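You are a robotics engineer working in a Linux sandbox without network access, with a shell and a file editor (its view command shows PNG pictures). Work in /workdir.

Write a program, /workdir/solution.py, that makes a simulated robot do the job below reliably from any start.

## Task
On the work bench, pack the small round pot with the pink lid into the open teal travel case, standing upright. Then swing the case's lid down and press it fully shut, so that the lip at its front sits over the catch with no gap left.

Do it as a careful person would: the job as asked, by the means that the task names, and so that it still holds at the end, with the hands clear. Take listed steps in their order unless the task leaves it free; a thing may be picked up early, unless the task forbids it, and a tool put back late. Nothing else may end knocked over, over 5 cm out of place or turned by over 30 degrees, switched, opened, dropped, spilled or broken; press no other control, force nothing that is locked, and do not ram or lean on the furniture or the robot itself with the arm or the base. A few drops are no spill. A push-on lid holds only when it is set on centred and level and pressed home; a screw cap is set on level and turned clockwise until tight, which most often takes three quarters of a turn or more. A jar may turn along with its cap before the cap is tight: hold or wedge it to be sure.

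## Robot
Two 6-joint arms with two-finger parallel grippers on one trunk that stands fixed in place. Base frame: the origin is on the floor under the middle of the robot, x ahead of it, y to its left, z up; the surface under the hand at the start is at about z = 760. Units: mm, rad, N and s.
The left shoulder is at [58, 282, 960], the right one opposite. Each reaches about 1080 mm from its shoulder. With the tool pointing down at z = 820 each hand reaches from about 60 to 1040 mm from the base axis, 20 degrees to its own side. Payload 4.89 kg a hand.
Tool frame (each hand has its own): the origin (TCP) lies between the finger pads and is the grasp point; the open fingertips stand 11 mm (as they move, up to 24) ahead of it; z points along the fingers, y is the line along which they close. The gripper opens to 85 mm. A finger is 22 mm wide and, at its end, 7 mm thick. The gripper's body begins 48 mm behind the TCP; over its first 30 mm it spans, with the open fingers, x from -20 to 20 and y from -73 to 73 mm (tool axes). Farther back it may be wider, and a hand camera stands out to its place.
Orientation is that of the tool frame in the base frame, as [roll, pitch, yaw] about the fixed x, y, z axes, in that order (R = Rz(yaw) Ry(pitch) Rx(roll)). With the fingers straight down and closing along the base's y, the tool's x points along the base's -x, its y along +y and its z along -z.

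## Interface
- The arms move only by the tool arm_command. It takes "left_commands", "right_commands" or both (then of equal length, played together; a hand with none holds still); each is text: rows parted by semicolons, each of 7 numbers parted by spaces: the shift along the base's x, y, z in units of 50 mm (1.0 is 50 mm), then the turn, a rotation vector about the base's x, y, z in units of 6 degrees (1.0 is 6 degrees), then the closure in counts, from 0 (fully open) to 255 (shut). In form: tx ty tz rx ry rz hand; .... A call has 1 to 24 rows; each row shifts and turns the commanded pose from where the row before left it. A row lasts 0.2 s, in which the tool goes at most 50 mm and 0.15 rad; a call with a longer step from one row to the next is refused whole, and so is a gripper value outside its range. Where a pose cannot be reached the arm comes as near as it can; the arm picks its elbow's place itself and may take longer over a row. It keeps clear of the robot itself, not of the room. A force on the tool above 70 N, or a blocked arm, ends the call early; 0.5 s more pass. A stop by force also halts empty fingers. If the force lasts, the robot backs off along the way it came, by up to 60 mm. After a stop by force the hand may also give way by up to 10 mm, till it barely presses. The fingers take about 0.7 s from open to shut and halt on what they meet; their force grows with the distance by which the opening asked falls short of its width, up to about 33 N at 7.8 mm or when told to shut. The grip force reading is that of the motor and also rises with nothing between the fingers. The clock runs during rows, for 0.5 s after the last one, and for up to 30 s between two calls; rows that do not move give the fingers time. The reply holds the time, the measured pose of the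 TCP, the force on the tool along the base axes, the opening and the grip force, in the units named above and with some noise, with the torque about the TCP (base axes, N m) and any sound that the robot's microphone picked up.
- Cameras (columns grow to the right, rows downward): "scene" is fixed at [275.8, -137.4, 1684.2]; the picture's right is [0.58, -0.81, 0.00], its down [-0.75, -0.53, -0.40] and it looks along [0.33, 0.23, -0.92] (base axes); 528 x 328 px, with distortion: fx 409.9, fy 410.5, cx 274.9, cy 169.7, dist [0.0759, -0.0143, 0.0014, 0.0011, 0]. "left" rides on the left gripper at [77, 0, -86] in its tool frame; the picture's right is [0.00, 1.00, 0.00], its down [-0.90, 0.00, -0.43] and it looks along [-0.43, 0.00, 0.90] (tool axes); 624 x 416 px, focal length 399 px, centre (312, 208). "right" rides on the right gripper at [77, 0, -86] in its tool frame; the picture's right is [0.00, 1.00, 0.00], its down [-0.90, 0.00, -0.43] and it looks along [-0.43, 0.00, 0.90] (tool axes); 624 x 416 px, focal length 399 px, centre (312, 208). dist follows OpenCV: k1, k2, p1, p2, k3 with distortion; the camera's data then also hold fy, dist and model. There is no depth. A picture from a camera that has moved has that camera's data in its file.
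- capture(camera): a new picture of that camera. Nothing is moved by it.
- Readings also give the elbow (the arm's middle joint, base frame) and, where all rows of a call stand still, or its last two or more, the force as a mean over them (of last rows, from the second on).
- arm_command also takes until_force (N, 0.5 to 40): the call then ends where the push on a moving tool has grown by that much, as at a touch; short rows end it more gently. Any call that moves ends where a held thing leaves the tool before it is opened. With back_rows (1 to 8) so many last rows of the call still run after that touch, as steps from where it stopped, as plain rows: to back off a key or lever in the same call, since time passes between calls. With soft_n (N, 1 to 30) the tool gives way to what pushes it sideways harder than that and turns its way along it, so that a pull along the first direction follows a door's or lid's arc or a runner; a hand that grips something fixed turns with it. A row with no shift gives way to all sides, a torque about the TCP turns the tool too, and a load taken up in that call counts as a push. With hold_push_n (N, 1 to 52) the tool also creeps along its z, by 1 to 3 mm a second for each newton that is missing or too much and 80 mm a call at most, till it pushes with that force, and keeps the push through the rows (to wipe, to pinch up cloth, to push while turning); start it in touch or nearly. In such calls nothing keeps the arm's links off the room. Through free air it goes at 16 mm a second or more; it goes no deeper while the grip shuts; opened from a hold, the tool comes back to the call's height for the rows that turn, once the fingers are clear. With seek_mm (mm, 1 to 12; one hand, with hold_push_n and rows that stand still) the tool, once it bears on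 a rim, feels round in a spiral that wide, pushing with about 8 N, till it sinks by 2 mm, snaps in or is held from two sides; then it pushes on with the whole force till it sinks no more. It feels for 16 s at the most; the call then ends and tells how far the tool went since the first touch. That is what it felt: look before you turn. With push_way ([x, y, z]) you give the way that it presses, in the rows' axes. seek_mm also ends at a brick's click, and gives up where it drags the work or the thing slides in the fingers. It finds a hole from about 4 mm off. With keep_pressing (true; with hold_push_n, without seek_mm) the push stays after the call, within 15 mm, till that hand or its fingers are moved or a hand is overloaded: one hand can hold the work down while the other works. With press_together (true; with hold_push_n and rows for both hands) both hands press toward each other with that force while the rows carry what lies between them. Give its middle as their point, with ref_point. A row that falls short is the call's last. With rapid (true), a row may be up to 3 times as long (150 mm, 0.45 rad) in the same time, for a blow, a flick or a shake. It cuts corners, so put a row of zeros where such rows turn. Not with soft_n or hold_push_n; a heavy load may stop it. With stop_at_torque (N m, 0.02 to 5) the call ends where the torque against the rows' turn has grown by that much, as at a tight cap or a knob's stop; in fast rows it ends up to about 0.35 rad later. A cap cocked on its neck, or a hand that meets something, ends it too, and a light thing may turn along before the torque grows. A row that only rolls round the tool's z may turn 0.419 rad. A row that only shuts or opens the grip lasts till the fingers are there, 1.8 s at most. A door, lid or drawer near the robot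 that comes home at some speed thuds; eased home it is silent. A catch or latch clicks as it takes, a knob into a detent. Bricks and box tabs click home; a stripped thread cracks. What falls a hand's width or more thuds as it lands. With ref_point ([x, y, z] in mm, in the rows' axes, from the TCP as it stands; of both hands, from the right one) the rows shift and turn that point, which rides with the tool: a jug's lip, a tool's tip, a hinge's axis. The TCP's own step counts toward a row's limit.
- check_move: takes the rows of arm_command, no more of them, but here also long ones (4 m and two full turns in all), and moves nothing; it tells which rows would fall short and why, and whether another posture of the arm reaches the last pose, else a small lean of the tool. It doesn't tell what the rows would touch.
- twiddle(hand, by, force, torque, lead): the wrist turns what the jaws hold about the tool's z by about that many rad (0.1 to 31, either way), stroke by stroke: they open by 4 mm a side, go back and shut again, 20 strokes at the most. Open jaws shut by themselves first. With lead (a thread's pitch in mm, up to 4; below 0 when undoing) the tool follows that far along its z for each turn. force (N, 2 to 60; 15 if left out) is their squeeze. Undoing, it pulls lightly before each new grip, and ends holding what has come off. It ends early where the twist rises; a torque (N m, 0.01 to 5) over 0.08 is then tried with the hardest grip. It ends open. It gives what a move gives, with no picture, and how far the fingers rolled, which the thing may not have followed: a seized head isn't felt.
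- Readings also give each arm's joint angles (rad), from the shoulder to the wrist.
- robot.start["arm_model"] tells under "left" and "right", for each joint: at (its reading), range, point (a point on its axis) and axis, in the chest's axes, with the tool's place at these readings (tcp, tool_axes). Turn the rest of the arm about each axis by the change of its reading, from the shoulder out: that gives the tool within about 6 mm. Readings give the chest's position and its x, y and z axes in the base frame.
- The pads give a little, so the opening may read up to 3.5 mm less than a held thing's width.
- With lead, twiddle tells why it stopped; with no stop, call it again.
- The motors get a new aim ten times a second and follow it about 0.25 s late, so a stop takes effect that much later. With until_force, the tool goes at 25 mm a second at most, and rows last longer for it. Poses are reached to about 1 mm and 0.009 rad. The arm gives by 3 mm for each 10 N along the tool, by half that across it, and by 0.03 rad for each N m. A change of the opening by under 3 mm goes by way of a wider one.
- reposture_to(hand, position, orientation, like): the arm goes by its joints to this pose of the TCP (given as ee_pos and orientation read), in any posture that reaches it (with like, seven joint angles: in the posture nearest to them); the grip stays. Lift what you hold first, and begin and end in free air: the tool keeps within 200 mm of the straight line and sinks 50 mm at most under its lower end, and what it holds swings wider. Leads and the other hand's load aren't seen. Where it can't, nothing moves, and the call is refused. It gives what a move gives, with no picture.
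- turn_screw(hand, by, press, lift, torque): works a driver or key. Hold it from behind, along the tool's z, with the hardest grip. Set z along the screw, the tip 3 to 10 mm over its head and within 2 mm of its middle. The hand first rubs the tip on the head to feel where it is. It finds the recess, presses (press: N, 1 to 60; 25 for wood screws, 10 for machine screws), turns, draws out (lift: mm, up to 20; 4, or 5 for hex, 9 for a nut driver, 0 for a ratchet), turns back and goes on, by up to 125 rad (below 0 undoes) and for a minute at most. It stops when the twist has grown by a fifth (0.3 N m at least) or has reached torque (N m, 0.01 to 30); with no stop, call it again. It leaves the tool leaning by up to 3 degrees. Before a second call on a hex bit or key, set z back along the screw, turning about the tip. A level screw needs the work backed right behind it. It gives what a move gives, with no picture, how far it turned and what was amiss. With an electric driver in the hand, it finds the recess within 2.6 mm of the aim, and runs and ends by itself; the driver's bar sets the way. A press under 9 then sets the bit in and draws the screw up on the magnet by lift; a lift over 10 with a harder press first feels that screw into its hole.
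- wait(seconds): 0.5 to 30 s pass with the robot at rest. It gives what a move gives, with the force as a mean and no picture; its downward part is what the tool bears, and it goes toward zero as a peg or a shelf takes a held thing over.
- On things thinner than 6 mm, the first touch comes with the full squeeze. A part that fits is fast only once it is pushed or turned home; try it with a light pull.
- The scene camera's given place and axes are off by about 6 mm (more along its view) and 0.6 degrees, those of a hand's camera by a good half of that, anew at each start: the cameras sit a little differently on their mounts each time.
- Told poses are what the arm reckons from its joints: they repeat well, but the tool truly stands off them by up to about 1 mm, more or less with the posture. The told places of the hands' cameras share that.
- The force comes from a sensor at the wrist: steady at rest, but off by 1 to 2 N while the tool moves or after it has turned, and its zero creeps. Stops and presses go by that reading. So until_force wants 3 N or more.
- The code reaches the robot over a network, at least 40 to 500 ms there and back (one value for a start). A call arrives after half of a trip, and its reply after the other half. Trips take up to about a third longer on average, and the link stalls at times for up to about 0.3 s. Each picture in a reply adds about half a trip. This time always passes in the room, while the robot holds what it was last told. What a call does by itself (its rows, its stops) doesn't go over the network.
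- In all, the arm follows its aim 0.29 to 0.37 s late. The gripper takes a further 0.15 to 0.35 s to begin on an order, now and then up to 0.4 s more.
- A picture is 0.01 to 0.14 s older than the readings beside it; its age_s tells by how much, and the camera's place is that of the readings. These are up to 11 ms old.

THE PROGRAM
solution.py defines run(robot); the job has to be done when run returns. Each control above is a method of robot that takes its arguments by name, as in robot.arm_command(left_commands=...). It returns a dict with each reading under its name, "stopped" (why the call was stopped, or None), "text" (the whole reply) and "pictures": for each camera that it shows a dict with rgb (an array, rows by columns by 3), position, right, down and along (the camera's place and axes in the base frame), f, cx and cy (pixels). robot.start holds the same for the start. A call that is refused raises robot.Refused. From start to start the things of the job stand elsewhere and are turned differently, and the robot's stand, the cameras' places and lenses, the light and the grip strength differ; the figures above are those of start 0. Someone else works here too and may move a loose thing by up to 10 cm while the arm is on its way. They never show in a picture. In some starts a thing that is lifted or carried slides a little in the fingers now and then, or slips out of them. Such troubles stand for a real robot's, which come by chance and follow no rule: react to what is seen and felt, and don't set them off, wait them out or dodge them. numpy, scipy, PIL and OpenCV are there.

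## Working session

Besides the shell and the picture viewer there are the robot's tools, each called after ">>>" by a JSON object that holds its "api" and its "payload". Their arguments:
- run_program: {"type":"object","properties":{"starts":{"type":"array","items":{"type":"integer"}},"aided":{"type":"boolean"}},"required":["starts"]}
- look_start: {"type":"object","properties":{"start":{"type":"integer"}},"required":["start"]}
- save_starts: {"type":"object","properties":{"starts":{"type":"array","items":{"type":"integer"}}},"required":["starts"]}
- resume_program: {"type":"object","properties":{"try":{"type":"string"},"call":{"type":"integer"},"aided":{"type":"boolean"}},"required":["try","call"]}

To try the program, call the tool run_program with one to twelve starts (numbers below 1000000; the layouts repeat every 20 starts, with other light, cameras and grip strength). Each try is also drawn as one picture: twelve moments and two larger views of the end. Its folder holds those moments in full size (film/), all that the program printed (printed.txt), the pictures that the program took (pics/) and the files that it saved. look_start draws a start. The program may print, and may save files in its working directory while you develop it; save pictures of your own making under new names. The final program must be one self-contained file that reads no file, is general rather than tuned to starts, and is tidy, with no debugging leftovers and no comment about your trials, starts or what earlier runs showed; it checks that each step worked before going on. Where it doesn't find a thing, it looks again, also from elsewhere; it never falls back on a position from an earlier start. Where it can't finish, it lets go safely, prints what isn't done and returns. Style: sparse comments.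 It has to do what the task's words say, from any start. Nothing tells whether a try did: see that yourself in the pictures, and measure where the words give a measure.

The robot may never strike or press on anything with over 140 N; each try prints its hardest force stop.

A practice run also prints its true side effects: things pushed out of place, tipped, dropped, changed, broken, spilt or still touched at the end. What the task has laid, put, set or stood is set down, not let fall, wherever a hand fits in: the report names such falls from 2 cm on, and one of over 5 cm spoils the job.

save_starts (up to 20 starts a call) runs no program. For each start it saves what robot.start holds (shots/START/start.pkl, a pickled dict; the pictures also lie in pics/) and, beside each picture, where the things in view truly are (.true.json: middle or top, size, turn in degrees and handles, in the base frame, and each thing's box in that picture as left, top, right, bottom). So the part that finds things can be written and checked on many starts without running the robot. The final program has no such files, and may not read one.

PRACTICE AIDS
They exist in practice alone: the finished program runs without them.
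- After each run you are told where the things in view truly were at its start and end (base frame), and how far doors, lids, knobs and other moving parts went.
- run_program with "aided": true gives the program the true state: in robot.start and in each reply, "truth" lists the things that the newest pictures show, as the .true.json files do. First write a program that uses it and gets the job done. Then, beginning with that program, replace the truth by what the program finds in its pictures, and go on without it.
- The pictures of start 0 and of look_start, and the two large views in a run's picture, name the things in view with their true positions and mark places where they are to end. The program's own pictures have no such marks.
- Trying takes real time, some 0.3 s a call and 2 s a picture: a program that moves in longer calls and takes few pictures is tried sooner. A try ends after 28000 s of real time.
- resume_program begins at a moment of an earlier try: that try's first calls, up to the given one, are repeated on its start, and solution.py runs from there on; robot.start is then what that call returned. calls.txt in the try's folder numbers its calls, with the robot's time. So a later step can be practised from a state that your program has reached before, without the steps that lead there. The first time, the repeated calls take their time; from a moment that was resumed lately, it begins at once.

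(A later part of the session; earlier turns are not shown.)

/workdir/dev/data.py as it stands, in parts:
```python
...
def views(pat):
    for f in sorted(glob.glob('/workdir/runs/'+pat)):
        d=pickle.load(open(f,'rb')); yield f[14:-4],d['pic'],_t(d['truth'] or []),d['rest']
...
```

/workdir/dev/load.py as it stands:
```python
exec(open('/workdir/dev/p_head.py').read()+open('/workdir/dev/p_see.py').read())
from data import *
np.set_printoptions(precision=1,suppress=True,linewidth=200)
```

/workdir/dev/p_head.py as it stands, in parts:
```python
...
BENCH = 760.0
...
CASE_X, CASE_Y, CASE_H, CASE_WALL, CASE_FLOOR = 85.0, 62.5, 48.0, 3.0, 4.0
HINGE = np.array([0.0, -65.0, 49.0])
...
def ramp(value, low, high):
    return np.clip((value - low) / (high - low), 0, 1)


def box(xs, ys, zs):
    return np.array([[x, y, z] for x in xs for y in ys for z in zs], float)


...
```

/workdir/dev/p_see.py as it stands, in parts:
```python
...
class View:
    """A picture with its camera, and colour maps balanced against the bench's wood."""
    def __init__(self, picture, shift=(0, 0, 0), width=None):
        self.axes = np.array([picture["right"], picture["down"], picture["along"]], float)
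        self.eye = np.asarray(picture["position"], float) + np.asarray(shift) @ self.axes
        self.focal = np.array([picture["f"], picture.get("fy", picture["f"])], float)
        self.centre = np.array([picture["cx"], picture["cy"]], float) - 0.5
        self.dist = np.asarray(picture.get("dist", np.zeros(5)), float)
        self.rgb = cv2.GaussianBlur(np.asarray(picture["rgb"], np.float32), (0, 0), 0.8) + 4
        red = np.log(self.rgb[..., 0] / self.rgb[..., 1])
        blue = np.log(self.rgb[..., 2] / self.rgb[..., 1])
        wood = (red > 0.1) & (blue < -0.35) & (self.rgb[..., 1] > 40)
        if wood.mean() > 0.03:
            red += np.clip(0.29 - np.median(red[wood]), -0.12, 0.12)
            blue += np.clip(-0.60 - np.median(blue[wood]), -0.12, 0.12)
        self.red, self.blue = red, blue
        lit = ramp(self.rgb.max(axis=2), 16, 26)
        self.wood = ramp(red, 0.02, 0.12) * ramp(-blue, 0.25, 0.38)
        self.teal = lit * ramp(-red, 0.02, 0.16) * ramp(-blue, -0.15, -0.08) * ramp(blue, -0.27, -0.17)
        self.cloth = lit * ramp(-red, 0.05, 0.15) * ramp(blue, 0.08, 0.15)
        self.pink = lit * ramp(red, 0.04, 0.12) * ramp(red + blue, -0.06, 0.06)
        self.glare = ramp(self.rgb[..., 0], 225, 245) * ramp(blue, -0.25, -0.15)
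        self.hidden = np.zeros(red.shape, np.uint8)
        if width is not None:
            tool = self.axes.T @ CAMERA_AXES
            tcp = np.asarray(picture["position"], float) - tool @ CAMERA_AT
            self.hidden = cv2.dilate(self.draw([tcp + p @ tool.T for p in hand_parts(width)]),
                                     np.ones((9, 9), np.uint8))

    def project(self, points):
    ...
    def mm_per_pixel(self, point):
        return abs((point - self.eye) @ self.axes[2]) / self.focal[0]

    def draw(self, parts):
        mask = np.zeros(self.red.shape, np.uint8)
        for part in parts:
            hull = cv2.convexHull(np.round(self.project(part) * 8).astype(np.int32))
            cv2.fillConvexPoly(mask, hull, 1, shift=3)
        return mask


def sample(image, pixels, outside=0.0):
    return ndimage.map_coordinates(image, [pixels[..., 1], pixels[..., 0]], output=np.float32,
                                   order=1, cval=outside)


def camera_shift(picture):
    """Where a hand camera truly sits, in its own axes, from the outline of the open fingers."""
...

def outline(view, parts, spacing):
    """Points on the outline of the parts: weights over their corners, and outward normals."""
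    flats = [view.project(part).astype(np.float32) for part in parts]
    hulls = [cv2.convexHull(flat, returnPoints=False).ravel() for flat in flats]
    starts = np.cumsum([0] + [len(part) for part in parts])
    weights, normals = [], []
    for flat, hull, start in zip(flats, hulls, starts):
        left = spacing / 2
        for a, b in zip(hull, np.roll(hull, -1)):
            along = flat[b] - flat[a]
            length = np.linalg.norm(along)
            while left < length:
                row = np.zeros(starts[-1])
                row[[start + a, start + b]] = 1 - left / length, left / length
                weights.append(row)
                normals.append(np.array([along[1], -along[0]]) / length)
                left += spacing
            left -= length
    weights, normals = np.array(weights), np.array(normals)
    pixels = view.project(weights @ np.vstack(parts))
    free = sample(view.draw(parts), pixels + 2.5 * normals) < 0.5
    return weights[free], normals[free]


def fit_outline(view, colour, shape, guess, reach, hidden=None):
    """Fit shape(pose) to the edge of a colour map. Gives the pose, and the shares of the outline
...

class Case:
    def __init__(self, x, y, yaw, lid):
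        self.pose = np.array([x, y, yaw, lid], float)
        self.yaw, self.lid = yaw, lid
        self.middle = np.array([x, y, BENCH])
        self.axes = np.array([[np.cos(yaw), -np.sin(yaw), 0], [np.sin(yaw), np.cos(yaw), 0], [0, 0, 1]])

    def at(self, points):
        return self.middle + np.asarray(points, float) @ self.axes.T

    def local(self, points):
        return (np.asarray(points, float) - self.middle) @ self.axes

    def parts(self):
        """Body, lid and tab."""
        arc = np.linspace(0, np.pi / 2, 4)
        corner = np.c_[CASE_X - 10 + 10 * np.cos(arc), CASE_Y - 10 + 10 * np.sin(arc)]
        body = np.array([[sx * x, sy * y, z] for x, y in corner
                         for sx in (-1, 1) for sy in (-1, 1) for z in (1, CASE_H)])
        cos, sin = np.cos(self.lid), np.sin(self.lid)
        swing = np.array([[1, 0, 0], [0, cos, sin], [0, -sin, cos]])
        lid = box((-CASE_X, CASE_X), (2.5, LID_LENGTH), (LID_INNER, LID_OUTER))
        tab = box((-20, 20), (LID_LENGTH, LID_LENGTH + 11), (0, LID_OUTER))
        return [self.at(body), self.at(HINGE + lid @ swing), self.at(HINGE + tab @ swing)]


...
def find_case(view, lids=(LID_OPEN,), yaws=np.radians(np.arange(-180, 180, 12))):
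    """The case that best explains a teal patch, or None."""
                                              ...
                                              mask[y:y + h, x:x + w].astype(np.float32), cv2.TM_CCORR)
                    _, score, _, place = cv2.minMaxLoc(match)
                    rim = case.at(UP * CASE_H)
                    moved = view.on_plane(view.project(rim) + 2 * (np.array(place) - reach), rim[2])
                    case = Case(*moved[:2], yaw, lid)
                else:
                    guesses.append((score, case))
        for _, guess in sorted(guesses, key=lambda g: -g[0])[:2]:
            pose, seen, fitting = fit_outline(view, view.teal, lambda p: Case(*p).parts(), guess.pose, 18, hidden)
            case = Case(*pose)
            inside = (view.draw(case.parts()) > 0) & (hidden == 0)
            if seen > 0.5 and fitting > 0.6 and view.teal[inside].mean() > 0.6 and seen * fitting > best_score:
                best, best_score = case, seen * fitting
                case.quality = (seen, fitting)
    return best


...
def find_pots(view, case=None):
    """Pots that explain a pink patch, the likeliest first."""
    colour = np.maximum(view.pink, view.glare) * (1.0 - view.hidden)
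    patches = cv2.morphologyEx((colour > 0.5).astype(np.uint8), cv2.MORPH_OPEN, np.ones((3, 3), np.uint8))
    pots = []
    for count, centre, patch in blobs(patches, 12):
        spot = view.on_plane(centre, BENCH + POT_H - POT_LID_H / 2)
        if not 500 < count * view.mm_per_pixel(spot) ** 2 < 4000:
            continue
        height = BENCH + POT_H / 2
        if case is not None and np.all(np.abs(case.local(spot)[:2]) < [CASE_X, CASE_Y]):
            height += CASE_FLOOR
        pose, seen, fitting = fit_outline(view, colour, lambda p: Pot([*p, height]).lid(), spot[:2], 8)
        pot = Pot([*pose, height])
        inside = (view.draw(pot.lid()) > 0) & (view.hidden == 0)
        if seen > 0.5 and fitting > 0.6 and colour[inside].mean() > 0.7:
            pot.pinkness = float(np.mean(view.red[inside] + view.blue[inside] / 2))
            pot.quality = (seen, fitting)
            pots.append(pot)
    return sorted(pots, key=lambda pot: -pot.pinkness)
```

```bash
cd /workdir/dev; cat > t_hand.py <<'E'
from load import *
import sys,collections
from PIL import Image
R=collections.defaultdict(list)
def startpic(run,h):
    p=json.load(open(f'/workdir/runs/{run}/pics/000_{h}.json')); p['rgb']=np.array(Image.open(f'/workdir/runs/{run}/pics/000_{h}.png'))[...,:3]; return p
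for run in sorted(os.path.basename(r) for r in glob.glob('/workdir/runs/005*')):
    sh={h:camera_shift(startpic(run,h))[0] for h in('left','right')}
    for n,p,T,r in views(run+'/v*.pkl'):
        _,h,k=n.split('/')[1].split('_')
        if h=='scene' or k in('around','held','lift'): continue
        w={'overcase':44,'placed':58,'overlid':37,'end':0}.get(k,85)
        for cal in (0,1):
            v=View(p,sh[h]*cal,w); c=None
            if k not in('near',):
                c=find_case(v,lids=(np.radians(T['lid']),),yaws=np.radians(np.arange(-180,180,12) if T['lid']>20 else [-12,0,12]))
                if c is None:
                    if cal: print(n,'no case')
                else: R['case',h,k,cal].append([*(c.pose[:2]-T['case'][:2]),np.degrees(c.yaw)-T['case'][2],np.degrees(c.lid)-T['lid'],100*c.quality[0],100*c.quality[1]])
            if k in('survey','high','near','placed','case'):
                ps=find_pots(v,c)
                if not ps:
                    if cal: print(n,'no pot')
                else: R['pot',h,k,cal].append([*(ps[0].middle-T['pot'])[:2],len(ps),100*ps[0].pinkness,100*ps[0].quality[1]])
for k in sorted(R):
    a=np.array(R[k]); print(k,len(a),'mean',a.mean(0),'sd',a.std(0), 'minq',a[:,-1].min().round())
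E
time python3 t_hand.py
python3 - <<'E'
import sys; sys.path.insert(0,'/workdir/dev')
from load import *
d=pickle.load(open('/workdir/shots/9/start.pkl','rb')); p=d['pictures']['scene']; v=View(p)
s=np.s_[230:328,230:380]
cv2.imwrite('/workdir/dev/m.png',cv2.resize(np.hstack([p['rgb'][s][...,::-1],(np.dstack([v.glare,v.glare*0,v.pink])[s]*255).astype(np.uint8)]),None,fx=4,fy=4,interpolation=cv2.INTER_NEAREST))
E
```

```text
005_start20/v03_left_high no case
005_start20/v08_left_overcase no case
005_start20/v09_left_placed no case
005_start21/v03_left_high no case
005_start21/v08_left_overcase no case
005_start21/v09_left_placed no case
005_start21/v12_right_overlid no case
005_start22/v02_left_survey no case
005_start22/v03_left_high no case
005_start22/v08_left_overcase no case
005_start22/v09_left_placed no case
005_start23/v03_left_high no case
005_start23/v08_left_overcase no case
005_start24/v02_left_survey no case
005_start24/v03_left_high no case
005_start24/v08_left_overcase no case
005_start25/v02_left_survey no case
005_start25/v03_left_high no case
005_start25/v08_left_overcase no case
005_start25/v09_left_placed no case
005_start26/v03_left_high no case
005_start26/v08_left_overcase no case
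005_start26/v09_left_placed no case
005_start27/v03_left_high no case
005_start27/v08_left_overcase no case
005_start27/v09_left_placed no case
('case', 'left', 'overcase', 0) 1 mean [-1.5 -1.7  0.2  0.  59.  66.7] sd [0. 0. 0. 0. 0. 0.] minq 67.0
('case', 'left', 'placed', 1) 2 mean [     -0.6      -2.        0.5 -217784.4      84.2      63.2] sd [     0.3      0.4      0.3 566850.7      2.4      1.1] minq 62.0
('case', 'left', 'survey', 0) 3 mean [ 1.5  2.9  0.1 -0.7 82.4 70.3] sd [2.1 1.9 0.2 0.6 2.1 5.8] minq 62.0
('case', 'left', 'survey', 1) 5 mean [-0.7  1.2 -0.1 -0.9 81.9 70. ] sd [0.5 1.  0.3 0.2 1.1 3.7] minq 67.0
('case', 'right', 'case', 0) 4 mean [ -0.5  -0.5  -0.   -0.2 100.   74.5] sd [1.7 0.5 0.1 0.4 0.  3.8] minq 68.0
('case', 'right', 'case', 1) 8 mean [ -0.8  -1.    0.1  -0.5 100.   70.4] sd [0.5 1.  0.2 0.3 0.  3.1] minq 67.0
('case', 'right', 'down', 0) 8 mean [-0.  -1.3  0.  -0.9 72.1 76.7] sd [3.  1.3 0.4 2.7 9.2 6.1] minq 63.0
('case', 'right', 'down', 1) 8 mean [-0.3 -1.  -0.1 -1.  73.  79.6] sd [0.8 0.7 0.3 0.7 8.4 2.3] minq 77.0
('case', 'right', 'end', 0) 8 mean [ 0.3 -1.6  0.2 -1.  80.6 80. ] sd [2.6 1.7 0.4 2.2 8.  6.9] minq 69.0
('case', 'right', 'end', 1) 8 mean [ 0.1 -1.2  0.1 -1.2 81.3 85.2] sd [0.8 1.1 0.3 0.4 7.2 3.6] minq 77.0
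('case', 'right', 'overlid', 0) 8 mean [ 1.7 -1.8  0.1 -0.4 80.8 68.5] sd [2.8 3.1 0.2 1.1 5.9 4.9] minq 61.0
('case', 'right', 'overlid', 1) 7 mean [ 0.6 -1.9  0.1 -0.5 79.8 71. ] sd [0.7 0.8 0.2 0.3 5.8 6.5] minq 64.0
('pot', 'left', 'high', 0) 8 mean [-0.5  0.   1.  19.  87.4] sd [1.9 2.7 0.  0.6 5.6] minq 78.0
('pot', 'left', 'high', 1) 8 mean [-1.2 -0.2  1.  19.1 89.7] sd [0.8 0.8 0.  0.6 2.4] minq 86.0
('pot', 'left', 'near', 0) 4 mean [-0.   0.7  1.  18.7 88.2] sd [ 0.8  2.9  0.   0.3 15.9] minq 61.0
('pot', 'left', 'near', 1) 8 mean [-1.  -0.4  1.  18.8 78.9] sd [0.5 0.6 0.  0.6 9.4] minq 61.0
('pot', 'left', 'placed', 0) 8 mean [ 0.2 -1.4  1.  18.3 96.2] sd [2.8 1.9 0.  0.8 3.7] minq 90.0
('pot', 'left', 'placed', 1) 8 mean [-0.  -0.2  1.  18.3 95.9] sd [1.1 0.6 0.  0.7 4.7] minq 84.0
('pot', 'left', 'survey', 0) 8 mean [-0.6 -0.5  1.  18.6 90.6] sd [2.3 3.7 0.  0.5 7.7] minq 81.0
('pot', 'left', 'survey', 1) 8 mean [-1.3 -0.4  1.  18.7 94.1] sd [1.4 1.7 0.  0.5 5. ] minq 88.0
('pot', 'right', 'case', 0) 8 mean [ 0.3 -0.8  1.  14.9 90.7] sd [2.7 1.9 0.  1.9 4.3] minq 87.0
('pot', 'right', 'case', 1) 8 mean [-0.9 -0.6  1.  14.7 88.8] sd [1.  1.  0.  2.  1.6] minq 86.0
real	0m54.297s
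user	0m53.244s
sys	0m1.121s
```

View /workdir/dev/m.png

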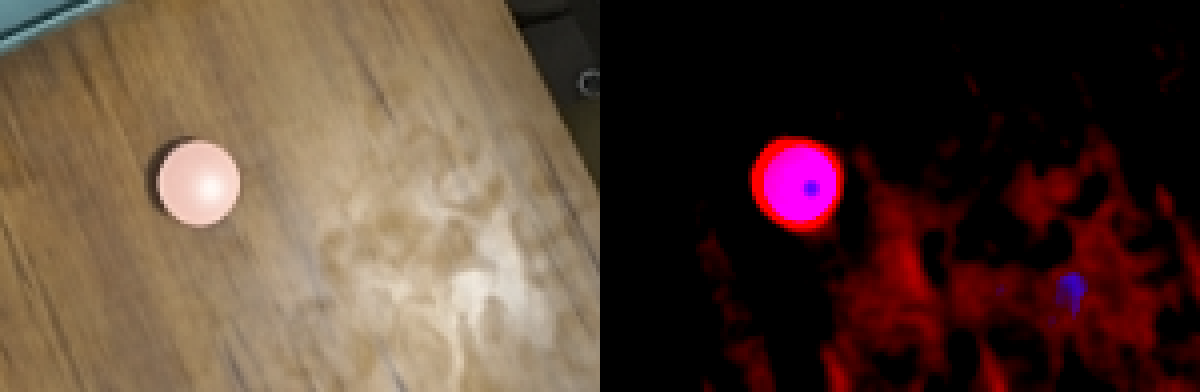

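```bash
cd /workdir/dev; cat > t_ov.py <<'E'
from load import *
from PIL import Image
def startpic(run,h):
    p=json.load(open(f'/workdir/runs/{run}/pics/000_{h}.json')); p['rgb']=np.array(Image.open(f'/workdir/runs/{run}/pics/000_{h}.png'))[...,:3]; return p
ims=[]
for pat,w in [('005_start22/v02*',85),('005_start22/v08*',44),('005_start22/v09*',58),('005_start22/v10*',85),('005_start21/v12*',37),('006_start20/v03*',85)]:
    for n,p,T,r in views(pat+'.pkl'):
        h=n.split('/')[1].split('_')[1]; run=n.split('/')[0].replace('006','005')
        v=View(p,camera_shift(startpic(run,h))[0],w)
        c=Case(*T['case'][:2],np.radians(T['case'][2]),np.radians(T['lid']))
        pose,seen,fit=fit_outline(v,v.teal,lambda q:Case(*q).parts(),c.pose,10); print(n,pose-c.pose,seen,fit); c=Case(*pose)
        im=p['rgb'][...,::-1].copy(); im[v.hidden>0]//=2; im[...,1]=np.where(v.teal>0.5,np.minimum(im[...,1].astype(int)+50,255),im[...,1])
        W,N=outline(v,c.parts(),4)
        for q in v.project(W@np.vstack(c.parts())): cv2.circle(im,tuple(np.round(q).astype(int).tolist()),0,(0,0,255),-1)
        ims.append(im)
cv2.imwrite('m.png',np.vstack([np.hstack(ims[:3]),np.hstack(ims[3:])]))
E
python3 t_ov.py
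```

```text
005_start22/v02_left_survey [-1.4 -1.6  0.  -0. ] 0.7183673469387755 0.5965909090909091
005_start22/v08_left_overcase [-0.2 -2.3  0.  -0.2] 0.25906735751295334 0.55
005_start22/v09_left_placed [ 0.7 -2.9  0.   0. ] 0.808641975308642 0.45038167938931295
005_start22/v10_right_case [-0.4  0.3 -0.  -0. ] 1.0 0.6630434782608695
005_start21/v12_right_overlid [ 1.5  0.2 -0.   0. ] 0.8602150537634409 0.575
006_start20/v03_right_front [-0.7 -6.4 -0.  -0. ] 0.436241610738255 0.7538461538461538
```

View /workdir/dev/m.png

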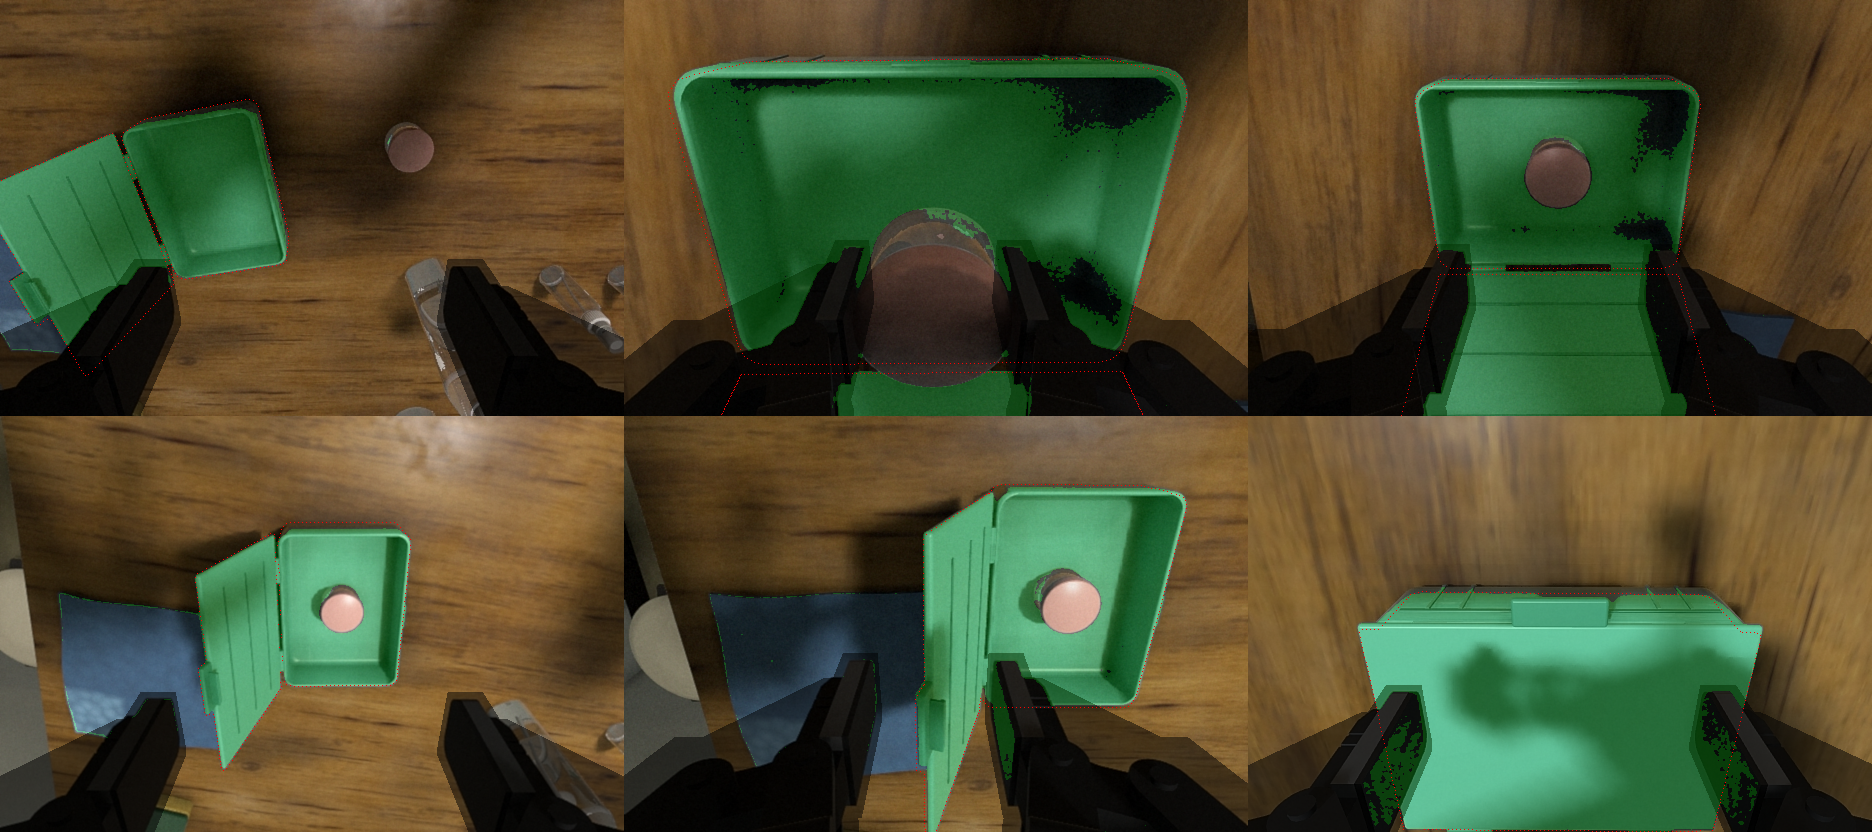

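```bash
cd /workdir/dev; python3 - <<'E'
s=open('p_see.py').read()
s=s.replace("lit = ramp(self.rgb.max(axis=2), 16, 26)","lit = ramp(self.rgb.max(axis=2), 11, 18)")
i=s.index('def outline('); j=s.index('class Case:')
s=s[:i]+'''def outline(view, parts, spacing, lowest):
    """Points on the outline of the parts: weights over their corners, and outward normals."""
    corners = np.vstack(parts)
    starts = np.cumsum([0] + [len(part) for part in parts])
    weights, normals = [], []
    for part, start in zip(parts, starts):
        flat = np.clip(view.project(part), -1500, 1500).astype(np.float32)
        hull = cv2.convexHull(flat, returnPoints=False).ravel()
        left = spacing / 2
        for a, b in zip(hull, np.roll(hull, -1)):
            along = flat[b] - flat[a]
            length = np.linalg.norm(along)
            while left < length:
                row = np.zeros(len(corners))
                row[[start + a, start + b]] = 1 - left / length, left / length
                weights.append(row)
                normals.append(np.array([along[1], -along[0]]) / length)
                left += spacing
            left -= length
    weights, normals = np.reshape(weights, (-1, len(corners))), np.reshape(normals, (-1, 2))
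    points = weights @ corners
    pixels, drawn = view.project(points), view.draw(parts)
    keep = points[:, 2] >= lowest
    for out in (2.5, 2.5 + 5 / view.mm_per_pixel(corners.mean(axis=0))):
        keep &= sample(drawn, pixels + out * normals) < 0.5
    return weights[keep], normals[keep]


def fit_outline(view, colour, shape, guess, units, reach, hidden, lowest=-np.inf):
    """Fit shape(pose) to the edge of a colour map, allowing for the swelling that blur gives.
    Gives the pose, the share of the outline in view, and the share of that which lies on an edge."""
    start = state = np.append(guess, 0.0)
    stiffness = np.append(0.05 * np.asarray(units), 1.0)
    body = shape(guess)[0]
    scale = view.mm_per_pixel(body.mean(axis=0))
    spacing = max(1.5, np.linalg.norm(np.ptp(body, axis=0)) / scale / 50)
    fine = max(1.5, 1.2 / scale)
    for radius in np.geomspace(max(reach / scale, 3 * fine), 2.5 * fine, 5):
        parts = shape(state[:-1])
        weights, normals = outline(view, parts, spacing, lowest)
        pixels = view.project(weights @ np.vstack(parts))
        steps = np.linspace(-radius, radius, 41)
        line = pixels[:, None] + steps[:, None] * normals[:, None]
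        drop = sample(colour, line - fine * normals[:, None]) - sample(colour, line + fine * normals[:, None])
        drop[sample(hidden, line + fine * normals[:, None], 1) + sample(hidden, line, 1) > 0.1] = 0
        found = drop.max(axis=1) > 0.45
        if found.sum() < 12:
            return state[:-1], 0.0, 0.0
        peak = np.argmax(drop * (1 - 0.4 * np.abs(steps) / radius), axis=1)
        near = np.maximum(drop - 0.2, 0) * (np.abs(steps - steps[peak, None]) <= 2 * fine + radius / 20)
        edge = pixels + normals * (near @ steps / np.maximum(near.sum(axis=1), 1e-6))[:, None]

        def misfit(s):
            placed = view.project(weights @ np.vstack(shape(s[:-1])))
            return ((placed - edge) * normals).sum(axis=1) + fine * 1.3 * np.tanh(s[-1] / 2)

        state = least_squares(lambda s: np.append(misfit(s)[found], stiffness * (s - start)), state,
                              loss="cauchy", f_scale=radius / 4, x_scale="jac", max_nfev=12).x
    visible = sample(hidden, pixels + 2.5 * fine * normals, 1) + sample(hidden, pixels, 1) < 0.1
    on_edge = found & (np.abs(misfit(state)) < fine)
    DEBUG.update(weights=weights[found], normals=normals[found], edge=edge[found], grow=fine*1.3*np.tanh(state[-1]/2))
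    return state[:-1], float(visible.mean()), float(on_edge[visible].sum() / max(visible.sum(), 1))


'''+s[j:]
s=s.replace("lambda p: Case(*p).parts(), guess.pose, 18, hidden)","lambda p: Case(*p).parts(), guess.pose,\n                                              [1, 1, 100, 100], 18, hidden, BENCH + CASE_H - 8)")
s=s.replace("spot[:2], 8)","spot[:2], [1, 1], 8, view.hidden)")
open('p_see.py','w').write(s)
E
sed -i '1i DEBUG={}' load.py; cat >> load.py <<'E'
from PIL import Image
def startpic(run,h):
    p=json.load(open(f'/workdir/runs/{run}/pics/000_{h}.json')); p['rgb']=np.array(Image.open(f'/workdir/runs/{run}/pics/000_{h}.png'))[...,:3]; return p
E
cat > t_dim.py <<'E'
from load import *
obs=[]
for run in sorted(os.path.basename(r) for r in glob.glob('/workdir/runs/005*')):
    sh={h:camera_shift(startpic(run,h))[0] for h in('left','right')}
    for n,p,T,r in views(run+'/v*.pkl'):
        _,h,k=n.split('/')[1].split('_')
        if h=='scene' or k in('around','held','lift','near','high'): continue
        v=View(p,sh[h],{'overcase':44,'placed':58,'overlid':37,'end':0}.get(k,85))
        g=np.array([*T['case'][:2],np.radians(T['case'][2]),np.radians(T['lid'])])
        pose,seen,fit=fit_outline(v,v.teal,lambda q:Case(*q).parts(),g,[1,1,100,100],6,v.hidden,800)
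        obs.append((v,v.eye.copy(),g,dict(DEBUG)))
def parts(c,q):
    X,Y,r,H,lx,l0,L,li,lo,tx,tl,t0,t1=q
    arc=np.linspace(0,np.pi/2,4); corner=np.c_[X-r+r*np.cos(arc),Y-r+r*np.sin(arc)]
    body=np.array([[sx*x,sy*y,z] for x,y in corner for sx in(-1,1) for sy in(-1,1) for z in(1,H)])
    cos,sin=np.cos(c.lid),np.sin(c.lid); sw=np.array([[1,0,0],[0,cos,sin],[0,-sin,cos]])
    return np.vstack([c.at(body),c.at(HINGE+box((-lx,lx),(l0,L),(li,lo))@sw),c.at(HINGE+box((-tx,tx),(L,tl),(t0,t1))@sw)])
q0=np.array([85,62.5,10,48,85,2.5,128,-0.7,2.8,20,139,0,2.8,0,0,0,0.5])
def res(q):
    out=[]
    for v,e,g,D in obs:
        v.eye=e+q[13:16]@v.axes
        out.append(((v.project(D['weights']@parts(Case(*g),q[:13]))-D['edge'])*D['normals']).sum(1)+q[16])
    return np.concatenate(out+[(q-q0)*0.5])
r=least_squares(res,q0,loss='cauchy',f_scale=1.5)
print(dict(zip('X,Y,r,H,lx,l0,L,li,lo,tx,tl,t0,t1,sx,sy,sz,grow'.split(','),r.x.round(2).tolist())), np.median(abs(r.fun)))
print(np.mean([o[3]['grow'] for o in obs]))
E
python3 t_dim.py
```

```text
{'X': 86.08, 'Y': 64.11, 'r': 13.52, 'H': 47.28, 'lx': 85.54, 'l0': 1.22, 'L': 127.97, 'li': -0.54, 'lo': 2.91, 'tx': 19.9, 'tl': 139.51, 't0': 0.37, 't1': 2.65, 'sx': 0.67, 'sy': 0.79, 'sz': -2.79, 'grow': -0.51} 1.0348608063345162
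-1.1814440342827635
```

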